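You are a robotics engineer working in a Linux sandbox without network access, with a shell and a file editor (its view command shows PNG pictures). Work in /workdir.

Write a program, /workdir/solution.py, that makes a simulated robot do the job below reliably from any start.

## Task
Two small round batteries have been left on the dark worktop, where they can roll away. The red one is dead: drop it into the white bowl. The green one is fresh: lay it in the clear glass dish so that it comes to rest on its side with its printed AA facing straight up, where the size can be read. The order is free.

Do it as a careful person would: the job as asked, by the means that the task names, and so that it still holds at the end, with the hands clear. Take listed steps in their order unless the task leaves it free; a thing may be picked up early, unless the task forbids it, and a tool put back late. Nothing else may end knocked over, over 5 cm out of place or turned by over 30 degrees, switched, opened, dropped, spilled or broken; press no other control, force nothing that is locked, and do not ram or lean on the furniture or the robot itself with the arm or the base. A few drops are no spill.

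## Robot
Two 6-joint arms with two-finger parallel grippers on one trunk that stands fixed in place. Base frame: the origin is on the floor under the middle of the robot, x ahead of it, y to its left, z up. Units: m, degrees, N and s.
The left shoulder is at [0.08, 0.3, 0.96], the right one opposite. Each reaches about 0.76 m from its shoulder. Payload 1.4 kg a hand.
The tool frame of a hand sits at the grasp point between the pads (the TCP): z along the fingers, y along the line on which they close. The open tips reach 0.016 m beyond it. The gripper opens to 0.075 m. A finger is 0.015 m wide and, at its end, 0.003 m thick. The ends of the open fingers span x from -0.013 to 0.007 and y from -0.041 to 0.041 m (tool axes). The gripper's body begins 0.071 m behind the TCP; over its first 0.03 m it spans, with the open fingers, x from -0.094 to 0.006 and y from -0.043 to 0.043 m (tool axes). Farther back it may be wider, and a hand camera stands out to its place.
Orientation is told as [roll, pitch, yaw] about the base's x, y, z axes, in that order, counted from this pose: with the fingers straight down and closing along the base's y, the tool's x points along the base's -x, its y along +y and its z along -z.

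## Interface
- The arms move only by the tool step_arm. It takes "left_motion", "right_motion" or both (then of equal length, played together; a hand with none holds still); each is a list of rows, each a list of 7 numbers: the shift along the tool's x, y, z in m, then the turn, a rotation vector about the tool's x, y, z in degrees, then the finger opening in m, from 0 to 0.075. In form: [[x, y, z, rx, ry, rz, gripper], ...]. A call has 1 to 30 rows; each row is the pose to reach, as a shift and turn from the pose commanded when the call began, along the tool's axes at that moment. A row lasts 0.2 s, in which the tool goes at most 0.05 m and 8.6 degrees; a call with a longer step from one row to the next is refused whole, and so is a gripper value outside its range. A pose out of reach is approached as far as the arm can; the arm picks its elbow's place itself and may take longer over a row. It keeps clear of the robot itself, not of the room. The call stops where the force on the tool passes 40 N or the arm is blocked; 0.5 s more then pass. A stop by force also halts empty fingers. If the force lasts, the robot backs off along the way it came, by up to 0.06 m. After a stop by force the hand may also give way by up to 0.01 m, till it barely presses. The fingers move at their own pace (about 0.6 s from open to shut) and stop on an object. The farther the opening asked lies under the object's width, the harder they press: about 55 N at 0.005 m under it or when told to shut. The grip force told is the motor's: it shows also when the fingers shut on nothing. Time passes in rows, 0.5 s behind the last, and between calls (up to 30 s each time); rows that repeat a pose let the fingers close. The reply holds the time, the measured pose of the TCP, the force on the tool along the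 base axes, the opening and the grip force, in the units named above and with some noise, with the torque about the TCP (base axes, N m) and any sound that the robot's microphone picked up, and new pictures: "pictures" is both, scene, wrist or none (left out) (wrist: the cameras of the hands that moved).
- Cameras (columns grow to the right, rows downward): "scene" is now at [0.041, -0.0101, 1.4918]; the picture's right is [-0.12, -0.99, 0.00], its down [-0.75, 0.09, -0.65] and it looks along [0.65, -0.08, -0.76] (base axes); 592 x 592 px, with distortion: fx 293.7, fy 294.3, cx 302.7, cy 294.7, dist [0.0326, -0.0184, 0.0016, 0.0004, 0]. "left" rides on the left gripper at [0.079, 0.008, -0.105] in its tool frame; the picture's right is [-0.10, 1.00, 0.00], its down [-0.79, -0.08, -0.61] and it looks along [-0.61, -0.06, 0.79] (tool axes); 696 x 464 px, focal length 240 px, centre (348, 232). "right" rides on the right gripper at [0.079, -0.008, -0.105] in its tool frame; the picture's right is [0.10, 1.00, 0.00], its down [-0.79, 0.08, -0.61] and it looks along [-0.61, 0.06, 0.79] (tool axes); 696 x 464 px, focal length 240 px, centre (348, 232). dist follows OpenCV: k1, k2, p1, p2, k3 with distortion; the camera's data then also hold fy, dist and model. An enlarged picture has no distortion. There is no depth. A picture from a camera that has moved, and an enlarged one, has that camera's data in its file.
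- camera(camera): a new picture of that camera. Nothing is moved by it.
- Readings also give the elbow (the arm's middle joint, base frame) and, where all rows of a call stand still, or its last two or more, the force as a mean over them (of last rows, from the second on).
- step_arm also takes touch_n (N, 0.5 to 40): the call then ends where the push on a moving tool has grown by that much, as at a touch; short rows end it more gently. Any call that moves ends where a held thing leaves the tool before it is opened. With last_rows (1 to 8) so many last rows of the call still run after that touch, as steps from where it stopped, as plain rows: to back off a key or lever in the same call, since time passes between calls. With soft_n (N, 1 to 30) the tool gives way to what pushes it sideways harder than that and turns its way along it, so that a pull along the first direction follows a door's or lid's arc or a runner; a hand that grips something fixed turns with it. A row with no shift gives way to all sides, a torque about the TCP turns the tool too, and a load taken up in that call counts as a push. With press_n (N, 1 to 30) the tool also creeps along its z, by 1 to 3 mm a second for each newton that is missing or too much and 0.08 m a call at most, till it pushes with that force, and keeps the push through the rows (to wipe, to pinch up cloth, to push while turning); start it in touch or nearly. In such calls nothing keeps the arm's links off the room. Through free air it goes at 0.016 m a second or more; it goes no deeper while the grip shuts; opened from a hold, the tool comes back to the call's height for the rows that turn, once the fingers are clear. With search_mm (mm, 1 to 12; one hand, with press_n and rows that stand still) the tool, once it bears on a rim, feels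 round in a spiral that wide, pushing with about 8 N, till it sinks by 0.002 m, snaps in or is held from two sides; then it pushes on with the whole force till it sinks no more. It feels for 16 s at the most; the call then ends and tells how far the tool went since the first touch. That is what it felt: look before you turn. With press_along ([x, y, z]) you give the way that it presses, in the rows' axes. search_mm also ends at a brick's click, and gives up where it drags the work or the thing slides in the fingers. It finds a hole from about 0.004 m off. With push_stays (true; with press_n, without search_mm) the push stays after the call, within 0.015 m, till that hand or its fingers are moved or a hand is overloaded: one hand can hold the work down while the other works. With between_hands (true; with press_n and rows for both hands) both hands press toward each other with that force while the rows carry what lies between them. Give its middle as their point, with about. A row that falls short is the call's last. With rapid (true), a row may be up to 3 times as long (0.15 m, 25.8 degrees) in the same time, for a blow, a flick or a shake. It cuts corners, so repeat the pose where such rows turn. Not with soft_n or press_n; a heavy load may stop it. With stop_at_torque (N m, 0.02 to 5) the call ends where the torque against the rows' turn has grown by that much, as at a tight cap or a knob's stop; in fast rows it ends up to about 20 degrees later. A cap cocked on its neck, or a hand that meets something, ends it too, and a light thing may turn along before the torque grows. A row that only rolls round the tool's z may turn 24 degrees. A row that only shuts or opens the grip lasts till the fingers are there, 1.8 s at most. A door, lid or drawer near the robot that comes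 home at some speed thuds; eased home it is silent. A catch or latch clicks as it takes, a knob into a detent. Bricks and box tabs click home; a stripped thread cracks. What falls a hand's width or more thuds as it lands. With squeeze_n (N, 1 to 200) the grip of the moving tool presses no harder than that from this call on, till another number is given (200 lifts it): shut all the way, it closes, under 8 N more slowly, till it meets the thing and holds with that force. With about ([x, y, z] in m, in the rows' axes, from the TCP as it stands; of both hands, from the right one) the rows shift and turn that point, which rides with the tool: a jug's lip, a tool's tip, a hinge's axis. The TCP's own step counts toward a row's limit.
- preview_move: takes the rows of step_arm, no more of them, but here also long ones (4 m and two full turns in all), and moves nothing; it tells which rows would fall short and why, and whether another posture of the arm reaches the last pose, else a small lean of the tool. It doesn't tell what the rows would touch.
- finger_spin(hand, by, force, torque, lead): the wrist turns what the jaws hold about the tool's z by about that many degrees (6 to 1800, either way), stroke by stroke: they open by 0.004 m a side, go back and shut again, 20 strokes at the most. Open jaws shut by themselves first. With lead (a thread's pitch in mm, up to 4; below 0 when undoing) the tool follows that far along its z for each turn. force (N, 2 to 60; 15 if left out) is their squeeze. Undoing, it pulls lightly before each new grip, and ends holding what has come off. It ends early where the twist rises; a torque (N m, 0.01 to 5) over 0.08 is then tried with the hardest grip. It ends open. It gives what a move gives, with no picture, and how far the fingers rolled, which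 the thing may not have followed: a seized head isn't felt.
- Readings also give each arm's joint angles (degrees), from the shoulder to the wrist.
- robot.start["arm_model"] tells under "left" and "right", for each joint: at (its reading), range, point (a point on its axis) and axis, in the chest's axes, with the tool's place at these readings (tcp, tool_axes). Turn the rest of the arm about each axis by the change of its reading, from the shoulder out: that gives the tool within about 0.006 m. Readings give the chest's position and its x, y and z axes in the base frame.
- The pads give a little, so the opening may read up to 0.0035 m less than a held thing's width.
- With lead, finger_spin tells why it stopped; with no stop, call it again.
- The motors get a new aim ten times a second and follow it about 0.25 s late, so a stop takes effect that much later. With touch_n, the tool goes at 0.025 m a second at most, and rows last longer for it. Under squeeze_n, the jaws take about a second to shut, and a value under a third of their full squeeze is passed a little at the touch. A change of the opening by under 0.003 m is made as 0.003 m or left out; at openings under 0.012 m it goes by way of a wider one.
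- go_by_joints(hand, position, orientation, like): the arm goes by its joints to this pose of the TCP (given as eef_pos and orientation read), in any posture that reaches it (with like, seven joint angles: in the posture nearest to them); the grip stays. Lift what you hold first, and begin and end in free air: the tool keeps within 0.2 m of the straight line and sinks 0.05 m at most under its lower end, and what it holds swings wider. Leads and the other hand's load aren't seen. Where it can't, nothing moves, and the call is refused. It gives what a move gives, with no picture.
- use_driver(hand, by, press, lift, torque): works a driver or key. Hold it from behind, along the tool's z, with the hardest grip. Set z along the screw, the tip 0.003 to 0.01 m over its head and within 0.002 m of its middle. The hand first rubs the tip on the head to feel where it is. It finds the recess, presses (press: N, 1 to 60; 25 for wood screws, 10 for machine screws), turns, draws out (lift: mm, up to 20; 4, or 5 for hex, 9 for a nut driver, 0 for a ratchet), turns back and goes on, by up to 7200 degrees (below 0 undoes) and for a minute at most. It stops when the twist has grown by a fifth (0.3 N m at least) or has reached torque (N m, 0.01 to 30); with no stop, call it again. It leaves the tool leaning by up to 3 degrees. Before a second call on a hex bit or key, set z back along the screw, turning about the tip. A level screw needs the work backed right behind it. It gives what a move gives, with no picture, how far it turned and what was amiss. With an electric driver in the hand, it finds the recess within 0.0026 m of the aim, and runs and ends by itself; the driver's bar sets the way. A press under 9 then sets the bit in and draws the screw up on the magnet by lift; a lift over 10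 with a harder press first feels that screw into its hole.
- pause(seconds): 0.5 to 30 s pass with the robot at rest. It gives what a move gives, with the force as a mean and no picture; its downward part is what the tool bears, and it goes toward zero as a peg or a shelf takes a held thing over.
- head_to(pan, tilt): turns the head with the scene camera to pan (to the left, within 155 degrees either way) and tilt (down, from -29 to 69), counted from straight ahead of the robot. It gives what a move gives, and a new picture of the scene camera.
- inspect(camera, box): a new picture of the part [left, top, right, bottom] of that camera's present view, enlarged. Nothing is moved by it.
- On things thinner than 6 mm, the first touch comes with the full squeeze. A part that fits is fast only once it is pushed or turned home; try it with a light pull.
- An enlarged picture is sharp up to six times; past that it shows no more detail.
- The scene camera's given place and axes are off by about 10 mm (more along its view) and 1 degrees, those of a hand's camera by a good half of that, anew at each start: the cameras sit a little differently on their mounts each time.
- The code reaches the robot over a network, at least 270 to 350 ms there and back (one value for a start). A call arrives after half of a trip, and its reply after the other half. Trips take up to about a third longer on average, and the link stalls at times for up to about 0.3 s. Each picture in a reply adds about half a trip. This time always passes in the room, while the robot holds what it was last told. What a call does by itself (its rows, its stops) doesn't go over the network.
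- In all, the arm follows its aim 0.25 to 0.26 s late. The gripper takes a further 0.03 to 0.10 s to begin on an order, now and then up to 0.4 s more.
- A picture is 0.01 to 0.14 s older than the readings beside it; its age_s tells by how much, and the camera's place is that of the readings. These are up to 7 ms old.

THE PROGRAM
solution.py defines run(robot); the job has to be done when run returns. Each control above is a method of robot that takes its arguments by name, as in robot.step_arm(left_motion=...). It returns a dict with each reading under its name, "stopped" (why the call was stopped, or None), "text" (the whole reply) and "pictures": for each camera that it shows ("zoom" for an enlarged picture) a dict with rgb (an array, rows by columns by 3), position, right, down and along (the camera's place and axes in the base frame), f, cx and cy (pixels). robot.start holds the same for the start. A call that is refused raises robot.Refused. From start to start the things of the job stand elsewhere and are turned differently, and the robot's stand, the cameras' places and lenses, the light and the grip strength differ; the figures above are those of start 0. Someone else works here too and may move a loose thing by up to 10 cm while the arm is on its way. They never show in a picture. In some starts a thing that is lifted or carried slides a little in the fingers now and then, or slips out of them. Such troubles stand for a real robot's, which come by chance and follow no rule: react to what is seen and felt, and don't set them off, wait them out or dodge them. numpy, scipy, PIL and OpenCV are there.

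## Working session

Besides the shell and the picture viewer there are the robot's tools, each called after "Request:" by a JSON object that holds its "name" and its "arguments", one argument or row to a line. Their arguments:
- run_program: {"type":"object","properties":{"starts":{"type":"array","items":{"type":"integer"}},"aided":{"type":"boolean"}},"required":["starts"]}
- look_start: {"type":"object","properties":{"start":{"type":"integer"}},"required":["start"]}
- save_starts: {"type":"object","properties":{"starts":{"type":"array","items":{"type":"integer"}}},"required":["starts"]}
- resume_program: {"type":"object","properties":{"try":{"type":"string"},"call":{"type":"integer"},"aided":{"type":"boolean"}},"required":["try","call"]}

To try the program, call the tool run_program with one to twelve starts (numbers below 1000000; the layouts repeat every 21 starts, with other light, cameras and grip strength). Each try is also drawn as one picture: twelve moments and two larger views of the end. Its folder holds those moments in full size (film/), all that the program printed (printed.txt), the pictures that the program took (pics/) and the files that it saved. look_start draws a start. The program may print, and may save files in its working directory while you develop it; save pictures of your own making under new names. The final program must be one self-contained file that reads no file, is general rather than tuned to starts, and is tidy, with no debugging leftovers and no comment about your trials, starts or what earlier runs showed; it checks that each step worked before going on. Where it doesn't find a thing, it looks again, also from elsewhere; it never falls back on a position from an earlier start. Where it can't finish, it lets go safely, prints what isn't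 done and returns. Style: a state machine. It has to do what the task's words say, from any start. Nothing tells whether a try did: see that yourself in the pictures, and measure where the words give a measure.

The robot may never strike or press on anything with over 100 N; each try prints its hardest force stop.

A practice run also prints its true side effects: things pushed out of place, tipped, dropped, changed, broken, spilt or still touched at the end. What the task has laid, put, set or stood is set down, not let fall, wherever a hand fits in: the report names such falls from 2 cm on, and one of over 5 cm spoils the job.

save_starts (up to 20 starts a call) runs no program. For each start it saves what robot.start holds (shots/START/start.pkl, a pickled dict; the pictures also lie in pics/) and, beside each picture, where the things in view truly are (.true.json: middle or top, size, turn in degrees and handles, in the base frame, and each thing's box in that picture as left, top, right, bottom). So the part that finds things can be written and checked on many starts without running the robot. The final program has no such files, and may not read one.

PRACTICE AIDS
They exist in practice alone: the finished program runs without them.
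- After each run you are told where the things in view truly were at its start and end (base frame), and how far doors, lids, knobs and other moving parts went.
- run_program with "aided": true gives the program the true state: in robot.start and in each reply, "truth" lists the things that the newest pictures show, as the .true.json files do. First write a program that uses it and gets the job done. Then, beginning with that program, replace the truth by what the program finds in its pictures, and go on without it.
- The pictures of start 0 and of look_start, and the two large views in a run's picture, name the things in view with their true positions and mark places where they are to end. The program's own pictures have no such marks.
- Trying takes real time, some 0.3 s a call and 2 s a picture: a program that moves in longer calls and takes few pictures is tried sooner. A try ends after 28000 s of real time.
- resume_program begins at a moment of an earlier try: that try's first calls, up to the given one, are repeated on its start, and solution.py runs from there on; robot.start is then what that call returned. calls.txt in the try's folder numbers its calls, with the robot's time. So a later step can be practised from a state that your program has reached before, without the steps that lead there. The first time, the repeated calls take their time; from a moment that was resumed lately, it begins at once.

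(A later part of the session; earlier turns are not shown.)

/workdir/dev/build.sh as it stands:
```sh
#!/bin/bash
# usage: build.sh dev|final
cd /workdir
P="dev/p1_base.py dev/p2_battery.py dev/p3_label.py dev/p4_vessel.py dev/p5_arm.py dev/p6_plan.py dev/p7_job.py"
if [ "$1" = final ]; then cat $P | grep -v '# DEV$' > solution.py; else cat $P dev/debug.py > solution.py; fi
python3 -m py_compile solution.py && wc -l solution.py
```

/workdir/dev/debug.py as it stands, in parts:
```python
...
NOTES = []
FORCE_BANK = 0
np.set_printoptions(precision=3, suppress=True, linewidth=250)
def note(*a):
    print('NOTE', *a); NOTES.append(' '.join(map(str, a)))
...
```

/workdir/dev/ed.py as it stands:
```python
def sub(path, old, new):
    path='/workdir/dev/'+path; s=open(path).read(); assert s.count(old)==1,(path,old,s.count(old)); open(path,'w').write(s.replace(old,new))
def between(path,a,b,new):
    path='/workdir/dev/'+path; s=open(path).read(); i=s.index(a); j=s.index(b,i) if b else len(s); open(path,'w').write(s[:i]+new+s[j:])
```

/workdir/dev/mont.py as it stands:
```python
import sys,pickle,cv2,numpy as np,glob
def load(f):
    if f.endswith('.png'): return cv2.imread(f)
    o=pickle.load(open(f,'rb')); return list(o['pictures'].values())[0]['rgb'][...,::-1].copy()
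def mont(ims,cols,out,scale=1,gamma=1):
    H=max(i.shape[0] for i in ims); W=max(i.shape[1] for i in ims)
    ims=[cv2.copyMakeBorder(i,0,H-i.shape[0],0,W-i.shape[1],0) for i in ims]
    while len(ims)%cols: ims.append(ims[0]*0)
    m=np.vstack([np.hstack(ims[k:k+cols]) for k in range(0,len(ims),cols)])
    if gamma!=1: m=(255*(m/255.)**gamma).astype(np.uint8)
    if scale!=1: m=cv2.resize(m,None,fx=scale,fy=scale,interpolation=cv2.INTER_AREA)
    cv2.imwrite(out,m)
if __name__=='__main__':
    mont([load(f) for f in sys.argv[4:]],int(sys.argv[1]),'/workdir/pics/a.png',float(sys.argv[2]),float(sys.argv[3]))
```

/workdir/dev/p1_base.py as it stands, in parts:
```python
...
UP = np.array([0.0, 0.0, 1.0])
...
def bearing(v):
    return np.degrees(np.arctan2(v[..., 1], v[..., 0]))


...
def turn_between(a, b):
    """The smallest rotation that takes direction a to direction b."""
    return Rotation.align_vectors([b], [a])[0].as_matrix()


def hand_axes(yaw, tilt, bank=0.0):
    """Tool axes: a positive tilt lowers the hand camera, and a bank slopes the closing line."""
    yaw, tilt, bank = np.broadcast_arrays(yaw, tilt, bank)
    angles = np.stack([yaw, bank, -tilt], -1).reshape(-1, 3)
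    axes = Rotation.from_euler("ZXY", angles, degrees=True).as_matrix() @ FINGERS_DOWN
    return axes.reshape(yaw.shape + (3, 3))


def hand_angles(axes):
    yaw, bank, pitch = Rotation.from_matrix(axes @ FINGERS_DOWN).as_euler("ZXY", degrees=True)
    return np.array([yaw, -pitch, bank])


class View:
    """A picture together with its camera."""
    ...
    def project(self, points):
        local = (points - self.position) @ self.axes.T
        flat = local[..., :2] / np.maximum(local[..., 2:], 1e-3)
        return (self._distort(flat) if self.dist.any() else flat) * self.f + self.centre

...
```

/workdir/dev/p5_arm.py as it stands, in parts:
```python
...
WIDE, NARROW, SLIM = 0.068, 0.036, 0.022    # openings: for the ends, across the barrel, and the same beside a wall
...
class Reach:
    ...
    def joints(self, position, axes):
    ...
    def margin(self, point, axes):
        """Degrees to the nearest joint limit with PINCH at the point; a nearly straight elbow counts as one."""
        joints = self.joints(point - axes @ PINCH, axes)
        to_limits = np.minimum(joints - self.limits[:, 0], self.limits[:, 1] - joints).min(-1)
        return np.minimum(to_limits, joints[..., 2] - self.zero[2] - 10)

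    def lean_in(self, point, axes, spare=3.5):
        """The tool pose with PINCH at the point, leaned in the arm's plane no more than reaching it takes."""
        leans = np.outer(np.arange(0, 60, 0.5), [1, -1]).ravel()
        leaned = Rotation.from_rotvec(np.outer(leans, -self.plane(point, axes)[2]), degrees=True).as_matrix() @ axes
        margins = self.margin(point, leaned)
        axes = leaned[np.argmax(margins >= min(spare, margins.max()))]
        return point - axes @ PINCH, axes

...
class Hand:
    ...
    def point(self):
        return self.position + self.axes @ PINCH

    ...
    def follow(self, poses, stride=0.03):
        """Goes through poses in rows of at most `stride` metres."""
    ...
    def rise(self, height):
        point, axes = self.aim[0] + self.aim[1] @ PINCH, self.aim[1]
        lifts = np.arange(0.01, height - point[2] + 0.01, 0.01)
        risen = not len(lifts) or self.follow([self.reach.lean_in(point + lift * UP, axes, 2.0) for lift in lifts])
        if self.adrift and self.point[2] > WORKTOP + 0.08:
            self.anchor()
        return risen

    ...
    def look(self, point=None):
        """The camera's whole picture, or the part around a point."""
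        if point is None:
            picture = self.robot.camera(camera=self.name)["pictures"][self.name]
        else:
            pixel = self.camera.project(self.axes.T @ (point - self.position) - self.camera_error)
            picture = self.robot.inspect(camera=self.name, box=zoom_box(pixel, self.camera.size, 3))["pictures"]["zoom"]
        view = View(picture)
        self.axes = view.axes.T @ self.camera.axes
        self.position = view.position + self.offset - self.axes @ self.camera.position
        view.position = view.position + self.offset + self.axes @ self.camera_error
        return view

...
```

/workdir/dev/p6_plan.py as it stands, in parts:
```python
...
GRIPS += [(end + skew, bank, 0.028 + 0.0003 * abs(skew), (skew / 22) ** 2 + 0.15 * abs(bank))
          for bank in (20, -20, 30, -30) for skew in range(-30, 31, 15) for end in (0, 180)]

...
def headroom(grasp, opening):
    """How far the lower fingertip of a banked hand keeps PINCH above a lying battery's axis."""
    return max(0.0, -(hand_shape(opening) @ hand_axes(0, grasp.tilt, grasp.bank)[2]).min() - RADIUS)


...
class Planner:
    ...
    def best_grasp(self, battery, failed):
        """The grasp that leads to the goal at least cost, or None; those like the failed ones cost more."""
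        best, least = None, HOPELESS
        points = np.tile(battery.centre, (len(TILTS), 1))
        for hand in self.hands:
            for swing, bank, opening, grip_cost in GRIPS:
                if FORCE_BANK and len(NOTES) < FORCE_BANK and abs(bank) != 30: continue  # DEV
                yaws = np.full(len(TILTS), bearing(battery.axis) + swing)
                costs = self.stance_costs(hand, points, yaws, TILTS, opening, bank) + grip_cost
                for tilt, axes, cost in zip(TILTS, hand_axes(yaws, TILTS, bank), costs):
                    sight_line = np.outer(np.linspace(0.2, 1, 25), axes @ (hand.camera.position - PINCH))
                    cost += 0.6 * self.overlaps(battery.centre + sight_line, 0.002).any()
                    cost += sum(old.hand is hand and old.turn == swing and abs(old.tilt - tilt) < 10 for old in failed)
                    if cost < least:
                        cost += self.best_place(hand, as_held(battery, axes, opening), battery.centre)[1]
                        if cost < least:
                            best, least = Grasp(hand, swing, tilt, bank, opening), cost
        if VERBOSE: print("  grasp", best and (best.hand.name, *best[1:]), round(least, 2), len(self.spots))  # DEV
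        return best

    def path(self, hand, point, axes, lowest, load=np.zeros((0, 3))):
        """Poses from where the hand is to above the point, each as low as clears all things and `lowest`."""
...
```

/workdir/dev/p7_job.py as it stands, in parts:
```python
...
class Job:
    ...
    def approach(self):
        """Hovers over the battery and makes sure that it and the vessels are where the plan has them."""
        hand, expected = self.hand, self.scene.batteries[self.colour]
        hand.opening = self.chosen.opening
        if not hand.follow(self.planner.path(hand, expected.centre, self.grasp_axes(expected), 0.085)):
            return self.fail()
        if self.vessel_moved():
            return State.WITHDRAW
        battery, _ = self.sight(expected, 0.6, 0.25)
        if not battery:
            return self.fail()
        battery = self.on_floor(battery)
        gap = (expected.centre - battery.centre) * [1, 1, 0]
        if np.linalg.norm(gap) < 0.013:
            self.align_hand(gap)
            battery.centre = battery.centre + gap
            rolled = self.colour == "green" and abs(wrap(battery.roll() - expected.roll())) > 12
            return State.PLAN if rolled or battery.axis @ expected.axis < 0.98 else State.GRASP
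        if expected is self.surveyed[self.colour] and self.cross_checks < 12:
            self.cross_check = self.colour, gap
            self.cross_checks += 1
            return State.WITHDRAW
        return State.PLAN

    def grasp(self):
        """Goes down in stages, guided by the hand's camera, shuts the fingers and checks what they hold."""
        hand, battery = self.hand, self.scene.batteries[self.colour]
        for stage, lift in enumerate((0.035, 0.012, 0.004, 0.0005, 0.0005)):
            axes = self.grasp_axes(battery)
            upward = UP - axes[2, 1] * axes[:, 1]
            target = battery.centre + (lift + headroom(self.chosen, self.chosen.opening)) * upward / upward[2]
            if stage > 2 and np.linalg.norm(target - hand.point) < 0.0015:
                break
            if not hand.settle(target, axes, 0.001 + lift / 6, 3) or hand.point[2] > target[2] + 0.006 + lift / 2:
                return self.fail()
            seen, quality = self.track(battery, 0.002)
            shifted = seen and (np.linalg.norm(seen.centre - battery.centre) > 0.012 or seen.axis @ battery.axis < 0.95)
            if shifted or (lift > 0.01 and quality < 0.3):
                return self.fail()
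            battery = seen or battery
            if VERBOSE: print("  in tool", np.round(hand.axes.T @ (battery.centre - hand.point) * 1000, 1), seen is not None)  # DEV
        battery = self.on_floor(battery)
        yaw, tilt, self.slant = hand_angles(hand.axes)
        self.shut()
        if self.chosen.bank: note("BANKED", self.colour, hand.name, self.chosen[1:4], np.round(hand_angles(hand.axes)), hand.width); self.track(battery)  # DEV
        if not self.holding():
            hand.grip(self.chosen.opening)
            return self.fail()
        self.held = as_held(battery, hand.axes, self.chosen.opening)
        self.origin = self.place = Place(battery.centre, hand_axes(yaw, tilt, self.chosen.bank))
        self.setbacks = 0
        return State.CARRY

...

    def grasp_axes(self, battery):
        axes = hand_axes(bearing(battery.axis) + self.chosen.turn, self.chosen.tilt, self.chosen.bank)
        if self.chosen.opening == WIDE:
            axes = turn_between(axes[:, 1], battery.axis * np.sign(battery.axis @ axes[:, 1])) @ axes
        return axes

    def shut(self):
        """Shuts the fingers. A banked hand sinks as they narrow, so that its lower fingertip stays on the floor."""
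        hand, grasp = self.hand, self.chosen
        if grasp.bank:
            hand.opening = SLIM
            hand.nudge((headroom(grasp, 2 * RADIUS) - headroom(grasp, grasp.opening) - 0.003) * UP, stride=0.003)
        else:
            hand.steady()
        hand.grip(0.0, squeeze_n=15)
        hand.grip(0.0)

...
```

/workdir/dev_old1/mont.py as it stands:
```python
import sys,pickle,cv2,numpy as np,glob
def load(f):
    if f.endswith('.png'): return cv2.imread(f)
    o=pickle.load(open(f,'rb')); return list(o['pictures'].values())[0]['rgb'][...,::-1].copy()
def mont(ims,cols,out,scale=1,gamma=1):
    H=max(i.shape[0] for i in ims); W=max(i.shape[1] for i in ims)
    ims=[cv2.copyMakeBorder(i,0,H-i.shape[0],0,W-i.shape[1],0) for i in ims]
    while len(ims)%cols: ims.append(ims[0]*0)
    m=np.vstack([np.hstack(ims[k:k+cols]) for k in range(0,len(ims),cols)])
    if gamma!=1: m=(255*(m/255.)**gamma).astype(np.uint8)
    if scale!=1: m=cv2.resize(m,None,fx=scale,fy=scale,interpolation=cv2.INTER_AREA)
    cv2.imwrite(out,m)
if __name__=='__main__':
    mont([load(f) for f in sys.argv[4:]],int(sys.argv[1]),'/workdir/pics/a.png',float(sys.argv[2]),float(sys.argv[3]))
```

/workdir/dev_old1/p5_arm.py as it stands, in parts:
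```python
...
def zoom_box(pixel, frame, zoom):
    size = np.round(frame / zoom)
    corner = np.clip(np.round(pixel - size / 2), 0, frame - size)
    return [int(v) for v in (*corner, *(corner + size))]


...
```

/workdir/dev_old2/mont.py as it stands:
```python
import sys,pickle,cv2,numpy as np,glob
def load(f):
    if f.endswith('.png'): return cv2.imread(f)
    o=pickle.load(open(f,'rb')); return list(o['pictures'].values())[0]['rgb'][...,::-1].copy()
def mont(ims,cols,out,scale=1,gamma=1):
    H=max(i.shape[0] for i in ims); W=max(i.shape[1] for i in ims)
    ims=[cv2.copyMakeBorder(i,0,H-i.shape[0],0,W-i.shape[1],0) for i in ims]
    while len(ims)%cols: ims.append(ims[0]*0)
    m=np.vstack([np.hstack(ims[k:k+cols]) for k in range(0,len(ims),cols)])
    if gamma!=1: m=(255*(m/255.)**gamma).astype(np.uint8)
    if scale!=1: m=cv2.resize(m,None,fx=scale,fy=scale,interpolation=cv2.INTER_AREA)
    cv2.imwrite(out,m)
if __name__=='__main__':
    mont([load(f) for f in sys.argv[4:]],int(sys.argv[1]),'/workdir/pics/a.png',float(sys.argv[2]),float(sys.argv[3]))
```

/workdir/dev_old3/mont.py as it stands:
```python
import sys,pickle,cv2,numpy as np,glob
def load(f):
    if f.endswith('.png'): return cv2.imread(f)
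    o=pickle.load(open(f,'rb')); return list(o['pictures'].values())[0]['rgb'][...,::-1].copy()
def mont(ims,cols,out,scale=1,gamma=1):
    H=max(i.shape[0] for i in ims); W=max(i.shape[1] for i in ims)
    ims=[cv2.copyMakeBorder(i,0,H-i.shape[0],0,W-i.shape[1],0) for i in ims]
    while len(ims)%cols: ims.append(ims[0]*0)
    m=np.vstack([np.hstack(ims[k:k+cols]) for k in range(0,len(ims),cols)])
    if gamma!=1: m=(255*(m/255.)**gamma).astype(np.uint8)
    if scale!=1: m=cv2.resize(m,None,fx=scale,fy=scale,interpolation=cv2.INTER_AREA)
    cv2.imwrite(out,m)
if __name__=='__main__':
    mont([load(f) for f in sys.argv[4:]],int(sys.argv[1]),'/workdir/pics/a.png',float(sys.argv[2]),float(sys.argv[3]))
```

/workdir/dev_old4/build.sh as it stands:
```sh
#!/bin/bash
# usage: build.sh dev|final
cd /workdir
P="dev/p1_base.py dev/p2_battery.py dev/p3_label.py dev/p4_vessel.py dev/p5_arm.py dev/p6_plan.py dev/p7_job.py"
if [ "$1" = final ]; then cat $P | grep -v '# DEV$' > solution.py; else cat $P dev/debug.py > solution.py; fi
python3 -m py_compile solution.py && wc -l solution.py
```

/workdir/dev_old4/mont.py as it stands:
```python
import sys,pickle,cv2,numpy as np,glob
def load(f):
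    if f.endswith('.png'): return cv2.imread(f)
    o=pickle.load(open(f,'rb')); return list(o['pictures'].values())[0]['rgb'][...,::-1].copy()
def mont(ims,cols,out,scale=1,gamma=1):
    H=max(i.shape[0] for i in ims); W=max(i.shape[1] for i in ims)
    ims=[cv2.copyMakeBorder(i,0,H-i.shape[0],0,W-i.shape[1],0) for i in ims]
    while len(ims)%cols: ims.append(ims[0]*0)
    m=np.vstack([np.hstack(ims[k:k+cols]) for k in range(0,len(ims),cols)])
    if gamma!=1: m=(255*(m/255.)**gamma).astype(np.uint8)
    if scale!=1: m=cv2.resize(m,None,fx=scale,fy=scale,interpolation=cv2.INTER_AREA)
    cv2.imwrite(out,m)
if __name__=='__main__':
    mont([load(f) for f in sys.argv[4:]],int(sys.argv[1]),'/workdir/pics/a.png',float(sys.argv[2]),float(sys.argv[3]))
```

```bash
cd /workdir/dev; python3 - <<'E'
from ed import *
sub('p5_arm.py','return np.minimum(to_limits, joints[..., 2] - self.zero[2] - 10)','return np.minimum(to_limits, (joints[..., 2] - self.zero[2] - 10) / 2)')
sub('p5_arm.py','def lean_in(self, point, axes, spare=3.5):','def lean_in(self, point, axes, spare=4.5):')
sub('p5_arm.py','self.reach.lean_in(point + lift * UP, axes, 2.0) for lift','self.reach.lean_in(point + lift * UP, axes) for lift')
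sub('p5_arm.py','''        """The camera's whole picture, or the part around a point."""
        if point is None:
            picture = self.robot.camera(camera=self.name)["pictures"][self.name]
        else:
            pixel = self.camera.project(self.axes.T @ (point - self.position) - self.camera_error)
            picture = self.robot.inspect(camera=self.name, box=zoom_box(pixel, self.camera.size, 3))["pictures"]["zoom"]
        view = View(picture)
''','''        """The camera's whole picture, or the part around a point, aimed anew if the hand has drifted."""
        if point is None:
            return self.view(self.robot.camera(camera=self.name)["pictures"][self.name])
        for _ in range(3):
            aimed_from = self.position
            pixel = self.camera.project(self.axes.T @ (point - aimed_from) - self.camera_error)
            reply = self.robot.inspect(camera=self.name, box=zoom_box(pixel, self.camera.size, 3))
            view = self.view(reply["pictures"]["zoom"])
            if np.linalg.norm(self.position - aimed_from) < 0.008:
                break
            note("DRIFT", np.round(1000 * (self.position - aimed_from)))  # DEV
        return view

    def view(self, picture):
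        """The picture with its camera's corrected place; the hand's pose is read from it as well."""
        view = View(picture)
''')
sub('p7_job.py','''        if not hand.follow(self.planner.path(hand, expected.centre, self.grasp_axes(expected), 0.085)):''','''        if not hand.follow(self.planner.path(hand, *self.grasp_pose(expected, 0.075), 0.085)):''')
sub('p7_job.py','''            axes = self.grasp_axes(battery)
            upward = UP - axes[2, 1] * axes[:, 1]
            target = battery.centre + (lift + headroom(self.chosen, self.chosen.opening)) * upward / upward[2]
''','''            target, axes = self.grasp_pose(battery, lift)
''')
between('p7_job.py','    def grasp_axes(','    def shut(','''    def grasp_pose(self, battery, lift):
        """The point and tool axes `lift` above the chosen grasp; the way down is square to the closing line."""
        grasp = self.chosen
        axes = hand_axes(bearing(battery.axis) + grasp.turn, grasp.tilt, grasp.bank)
        upward = UP - axes[2, 1] * axes[:, 1]
        if grasp.opening == WIDE:
            axes = turn_between(axes[:, 1], battery.axis * np.sign(battery.axis @ axes[:, 1])) @ axes
        return battery.centre + (lift + headroom(grasp, grasp.opening)) * upward / upward[2], axes

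''')
sub('p6_plan.py','for bank in (20, -20, 30, -30)','for bank in (20, -20, 28, -28, 35, -35)')
sub('p6_plan.py','abs(bank) != 30: continue','abs(bank) != FORCED: continue')
sub('debug.py','FORCE_BANK = 0','FORCE_BANK = 0\nFORCED = 35')
E
cd ..; dev/build.sh dev
```

```text
1431 solution.py
```

Request:
{"name": "resume_program", "arguments": {
  "try": "021_start2106",
  "call": 30,
  "aided": true
}}

```text
start 2106: the program ran to its end; ended at 444 s after 146 calls; force stops 0; side effects: none; picture: runs/024_start2106/film.png
truly, at the start (base frame, m): aa battery middle [0.474, -0.017, 0.912], turned 111.0 degrees; glass dish top [0.425, -0.242, 0.91], turned -66.0 degrees; aa battery middle [0.576, 0.039, 0.912], turned -120.0 degrees; bowl top [0.468, 0.178, 0.912], turned -60.0 degrees; white breakfast bowl middle [0.468, 0.178, 0.936], turned -60.0 degrees; red onion middle [0.447, -0.667, 0.963], turned -50.0 degrees; coffee tally sheet middle [0.51, -0.475, 0.905], its own corners [[0.371, -0.375, 0.905], [0.379, -0.585, 0.905], [0.649, -0.575, 0.905], [0.641, -0.365, 0.906]], 100% lying open; glass dish middle [0.425, -0.242, 0.928], turned -66.0 degrees; red onion middle [0.414, -0.712, 0.947], turned 155.0 degrees; pen middle [0.528, -0.449, 0.909], turned -165.0 degrees; red onion middle [0.413, -0.759, 0.986], turned -152.0 degrees; red onion middle [0.475, -0.708, 0.938], turned -7.0 degrees; yellow onion middle [0.514, -0.669, 0.946], turned -81.0 degrees; red onion middle [0.476, -0.744, 0.985], turned 141.0 degrees; yellow onion middle [0.392, -0.79, 0.939], turned -176.0 degrees; red onion middle [0.448, -0.759, 0.937], turned -118.0 degrees
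truly, at the end (base frame, m): aa battery middle [0.441, -0.238, 0.917], turned 91.0 degrees; glass dish top [0.425, -0.242, 0.91], turned -66.0 degrees; aa battery middle [0.456, 0.172, 0.919], turned 172.0 degrees; bowl top [0.468, 0.178, 0.912], turned -60.0 degrees; red onion middle [0.447, -0.667, 0.963], turned -50.0 degrees; coffee tally sheet middle [0.51, -0.475, 0.905], its own corners [[0.371, -0.375, 0.905], [0.379, -0.585, 0.905], [0.649, -0.575, 0.905], [0.641, -0.365, 0.906]], 100% lying open; glass dish middle [0.425, -0.242, 0.928], turned -66.0 degrees; red onion middle [0.414, -0.712, 0.947], turned 155.0 degrees; pen middle [0.528, -0.449, 0.909], turned -165.0 degrees; red onion middle [0.413, -0.759, 0.986], turned -152.0 degrees; oven temperature dial middle [0.319, 0.63, 0.805], turned to -0.0 degrees (shut 0.0, open 260.0); yellow onion middle [0.514, -0.669, 0.946], turned -81.0 degrees; red onion middle [0.475, -0.708, 0.938], turned -7.0 degrees; red onion middle [0.476, -0.744, 0.985], turned 141.0 degrees; white breakfast bowl middle [0.468, 0.178, 0.936], turned -60.0 degrees; yellow onion middle [0.392, -0.79, 0.939], turned -176.0 degrees
truly, parts that move: oven temperature dial turns from 0 (shut) to 260 (open) degrees: -0 at the start, -0 to -0 on the way, -0 at the end; pod chamber lid turns from 0 (shut) to 85 (open) degrees: -0 at the start, -0 to -0 on the way, -0 at the end; small cup key slides from 0 (shut) to 3 (open) mm: -0 at the start, -0 to -0 on the way, -0 at the end; cutlery drawer slides from 0 (shut) to 440 (open) mm: 0 at the start, 0 to 0 on the way, 0 at the end; pan drawer slides from 0 (shut) to 440 (open) mm: 0 at the start, 0 to 0 on the way, 0 at the end
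calls 143 plans 5 done True True roll 4.4 ['BANKED red left (150, np.float64(36.0), -35) [ 27.  36. -36.] 0.0135']
```

```bash
cd /workdir; grep -v -e ' tv ' runs/024_start2106/log.txt | awk '/== APPROACH red/{p=1} p' | grep -v "truth \[0.474" | head -62 | cut -c1-200; ls runs/024_start2106/pics | grep png | tr '\n' ' ' | cut -c1-400
```

```text
== APPROACH red
      truth [0.666, 0.04, 0.912] -121.0 tilt 110 [0.903, 0.921]
    l 138.7 32 [650.7  89.7 998.2] q [17.9  43.7  52.05 35.5  96.14 55.57] lag [ 0.08  0.57  0.5  -0.49  0.34  0.19] play [ 1.  1. -1.  1.  1.  1.] [-7.7, 4.2, -2.6] 0.0369
     # 12 camera scene
     vessel white bowl [0.48  0.172] 0.92 old 0.92
     vessel glass dish [ 0.444 -0.244] 0.6 old 0.6
     # 13 inspect left
     fit red [661.   22.8 935.1] 56.2 -0.098 0.93 False caps -3.12
  offset left [ 0.     0.    -0.022]
== WITHDRAW red
      truth [0.666, 0.04, 0.912] -121.0 tilt 110 [0.903, 0.921]
    l 143.3 7 [ 650.7   89.2 1032.4] q [17.94 47.51 33.22 48.85 96.18 55.86] lag [ 0.04 -0.1   1.06 -0.72  0.29 -0.09] play [ 1.  -0.2 -1.   1.   1.   1. ] [-4.5, 1.4, -2.7] 0.0369
    l 151.3 31 [ 272.9  460.3 1102.3] q [-36.76  -7.67  75.74  84.14  91.14   3.32] lag [-0.12 -1.01  1.53 -0.7   0.18 -0.48] play [-1. -1.  1.  1. -1. -1.] [2.2, 0.8, 3.0] 0.0681
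== SURVEY red
      truth [0.666, 0.04, 0.912] -121.0 tilt 110 [0.903, 0.921]
     # 17 head_to None
     vessel white bowl [0.48  0.172] 0.91 old 0.91
     vessel glass dish [ 0.444 -0.244] 0.62 old 0.62
     # 18 inspect scene
     fit red [675.2  28.6 911.4] 58.7 -0.011 0.95 False caps -3.37
     # 19 inspect scene
     fit green [490.  -20.3 911. ] 113.3 0.008 0.91 False caps 2.68
label 79.12501485814045 0.0027194292205997756
     roll 43.9 True
  offset left [ 0.014  0.006 -0.022]
== PLAN red
      truth [0.666, 0.04, 0.912] -121.0 tilt 110 [0.903, 0.921]
  grasp ('left', 150, np.float64(36.0), -35, 0.037) 7.68 15
== APPROACH red
      truth [0.666, 0.04, 0.912] -121.0 tilt 110 [0.903, 0.921]
    l 166.3 32 [649.5  88.9 997.5] q [19.12 40.9  51.87 38.66 96.85 56.46] lag [-0.09  0.8   0.03 -0.36  0.17 -0.2 ] play [ 1.   1.  -1.   1.   0.5  1. ] [-0.5, 1.6, 0.4] 0.0369
     # 22 camera scene
     vessel white bowl [0.48  0.172] 0.92 old 0.92
     vessel glass dish [ 0.444 -0.244] 0.61 old 0.61
     # 23 inspect left
     fit red [675.   27.4 913.9] 56.4 -0.104 0.93 False caps -3.44
  offset left [ 0.014  0.006 -0.023]
  offset left [ 0.014  0.008 -0.023]
== GRASP red
      truth [0.666, 0.04, 0.912] -121.0 tilt 110 [0.903, 0.921]
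    l 172.3 14 [668.   65.3 958.8] q [20.46 48.56 47.14 35.81 95.99 55.91] lag [ 0.12  0.74 -0.05 -0.97  0.13 -0.9 ] play [ 1.  1. -1. -1. -1. -1.] [-7.8, 2.7, -1.1] 0.0369
     # 25 inspect left
     fit red [672.7  30.6 911.2] 56.7 -0.096 0.93 False caps -3.99
  in tool [34.8  4.8 43.5] True
    l 176.1 10 [670.2  52.1 932.6] q [21.98 50.5  49.39 31.94 97.83 56.42] lag [-0.    1.16 -0.2  -0.25  0.81  0.14] play [ 1.  1.  1. -1.  1.  1.] [2.5, -0.3, 1.2] 0.0369
     # 27 inspect left
     fit red [671.3  31.9 909.3] 57.2 -0.084 0.93 False caps -3.93
  in tool [15.7  2.  22. ] True
    l 178.7 4 [672.8  49.9 922. ] q [22.19 51.97 48.82 31.58 98.34 57.43] lag [ 0.1   0.71  0.45 -0.74  0.83  0.17] play [ 1.  1.  1. -1.  1.  1.] [-2.7, 1.4, 0.2] 0.0369
     # 29 inspect left
     fit red [671.1  32.6 908.5] 57.6 -0.078 0.93 False caps -3.43
  in tool [10.2 -0.4 13.3] True
    l 181.0 2 [673.9  47.4 921.8] q [22.52 52.1  48.93 31.01 99.05 58.13] lag [ 0.06  0.61  1.1  -1.24  0.6  -0.16] play [ 1.  1.  1. -1.  1.  1.] [1.6, -0.4, 2.4] 0.0369
    l 182.8 4 [673.8  47.3 922.2] q [22.49 52.06 48.93 31.04 98.93 58.31] lag [ 0.03  0.04 -0.   -0.04  0.13 -0.18] play [ 0.6 -0.  -1.   1.  -0.5  1. ] [3.3, -0.2, 1.1] 0.0369
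     # 32 inspect left
     fit red [671.1  32.7 909.2] 57.7 -0.079 0.93 False caps -3.17
  in tool [ 9.   1.7 11.7] True
    l 184.9 2 [673.7  46.7 921.8] q [22.46 52.07 49.05 30.77 98.59 57.74] lag [ 0.05 -0.66  1.24 -1.24  0.2  -0.61] play [ 0.6 -1.   1.  -1.  -1.  -1. ] [5.1, -2.0, 1.2] 0.0369
    l 186.1 2 [673.9  48.4 917.3] q [22.45 52.19 49.64 30.39 99.07 57.91] lag [ 0.05 -1.04  1.55 -1.28  0.77 -0.  ] play [ 0.5 -1.   1.  -1.   1.   1. ] [6.2, -2.5, 0.4] 0.0369
    l 187.4 2 [672.6  47.5 917. ] q [22.49 51.8  50.49 29.89 98.81 58.13] lag [ 0.01 -1.03  1.01 -0.83  0.01 -0.21] play [ 0.5 -1.   1.  -1.  -1.   1. ] [-5.9, 2.7, -2.9] 0.0369
     # 36 inspect left
     fit red [670.9  33.  909.5] 57.6 -0.078 0.93 False caps -3.47
045_left.png 046_right.png 050_zoom.png 054_zoom.png 057_scene.png 058_zoom.png 060_zoom.png 064_scene.png 065_zoom.png 070_scene.png 071_zoom.png 072_zoom.png 076_scene.png 077_zoom.png 079_zoom.png 082_zoom.png 084_zoom.png 087_zoom.png 092_zoom.png 096_zoom.png 100_scene.png 102_scene.png 109_scene.png 110_zoom.png 111_zoom.png 114_scene.png 115_zoom.png 117_zoom.png 120_zoom.png 123_zoom.png 1
```

```bash
cd /workdir; grep -v -e ' tv ' runs/024_start2106/log.txt | awk '/== APPROACH red/{p=1} p' | grep -v "truth \[0.474" | sed -n 62,84p | cut -c1-200; P=runs/024_start2106/pics; python3 dev/mont.py 3 0.6 0.6 $P/084_zoom.png $P/092_zoom.png $P/096_zoom.png
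```

```text
     fit red [670.9  33.  909.5] 57.6 -0.078 0.93 False caps -3.47
  in tool [ 5.9 -1.1  8.7] True
  offset left [ 0.014  0.008 -0.019]
    l 190.1 5 [674.4  46.  917.2] q [22.52 51.53 52.33 27.43 98.73 58.15] lag [-0.02 -0.78  1.38 -0.55  0.08 -0.23] play [ 0.5 -1.   1.  -1.  -1.   1. ] [8.3, -3.9, 1.0] 0.0219
    l 192.4 4 [674.   45.6 917.5] q [22.55 51.18 53.03 26.87 98.68 58.33] lag [-0.05 -0.44  0.68  0.01  0.13 -0.42] play [ 0.5 -1.   1.  -1.  -1.   1. ] [-0.9, -0.3, 0.0] 0.0135
    l 194.1 4 [674.1  45.4 917.4] q [22.57 51.24 52.95 26.9  98.69 58.34] lag [-0.07 -0.5   0.76 -0.02  0.12 -0.43] play [ 0.5 -1.   1.  -1.  -1.   1. ] [-0.1, 0.8, -0.4] 0.0135
NOTE BANKED red left (150, np.float64(36.0), -35) [ 27.  36. -36.] 0.0135
     # 40 inspect left
     fit red [668.1  38.  911.6] 37.6 -0.038 0.73 False caps -0.42
     fit red [689.6  44.4 907.2] -120.3 -0.12 0.29 True caps 3.47
== CARRY red
      truth [0.666, 0.042, 0.912] -142.0 tilt 90 [0.905, 0.919]
    l 196.8 3 [669.9  47.4 937.5] q [22.54 50.69 48.88 32.25 98.66 58.3 ] lag [-0.04  0.26 -0.09 -0.65  0.15 -0.39] play [ 0.5 -0.6 -1.   1.  -1.   1. ] [-5.7, 2.8, -3.1] 0.0132
  place [0.48  0.172 0.959] [-15.   15.4   0. ] 0.43 roll -33.9
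    l 200.2 12 [566.8 111.7 987.8] q [17.83 46.64 32.88 70.98 85.42 27.71] lag [-0.22 -1.52  1.4  -1.09  0.16 -0.55] play [-1. -1. -1.  1. -1. -1.] [2.3, -1.9, 0.0] 0.0132
     # 43 camera scene
     vessel white bowl [0.478 0.172] 0.82 old 0.81
     vessel glass dish [ 0.444 -0.244] 0.61 old 0.61
  place [0.48  0.172 0.959] [-15.   15.4   0. ] 0.37 roll -33.9
    l 204.3 9 [479.9 170.4 973.9] q [18.27 33.16 55.02 76.68 89.98  3.65] lag [ 0.21 -0.76  1.9  -1.41  0.94 -0.28] play [ 1. -1.  1. -1.  1. -1.] [5.5, -1.7, 4.1] 0.0132
     # 45 camera scene
     vessel white bowl [0.48 0.17] 0.7 old 0.7
     vessel glass dish [ 0.444 -0.244] 0.62 old 0.62
```

View /workdir/pics/a.png

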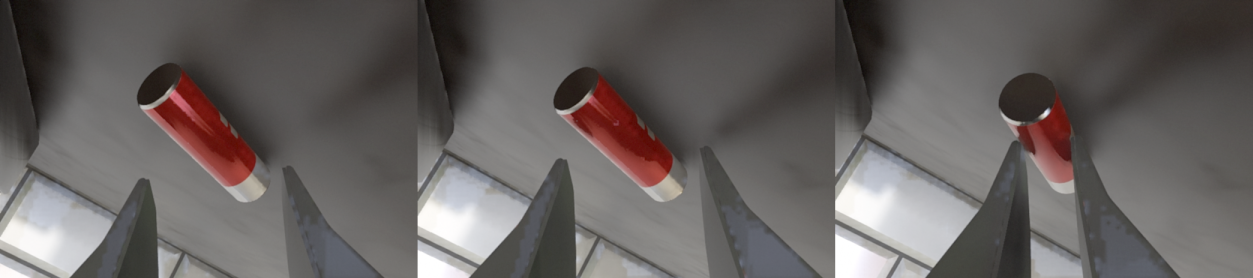

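```bash
cd /workdir/dev; python3 - <<'E'
from ed import *
sub('p6_plan.py','if FORCE_BANK and len(NOTES) < FORCE_BANK and abs(bank) != FORCED: continue','if sum(n.startswith("BANKED") for n in NOTES) < FORCE_BANK and abs(bank) != FORCED[(len(NOTES) + int(hand.robot.start["left_eef_pos"][0] * 1e4)) % len(FORCED)]: continue')
sub('debug.py','FORCE_BANK = 0\nFORCED = 35','FORCE_BANK = 2\nFORCED = (35, 28, 35, 20)')
sub('p7_job.py','self.chosen[1:4], np.round(hand_angles(hand.axes)), hand.width)','np.round(self.chosen[1:4]), hand.width)')
E
cd ..; dev/build.sh dev
```

```text
1431 solution.py
```

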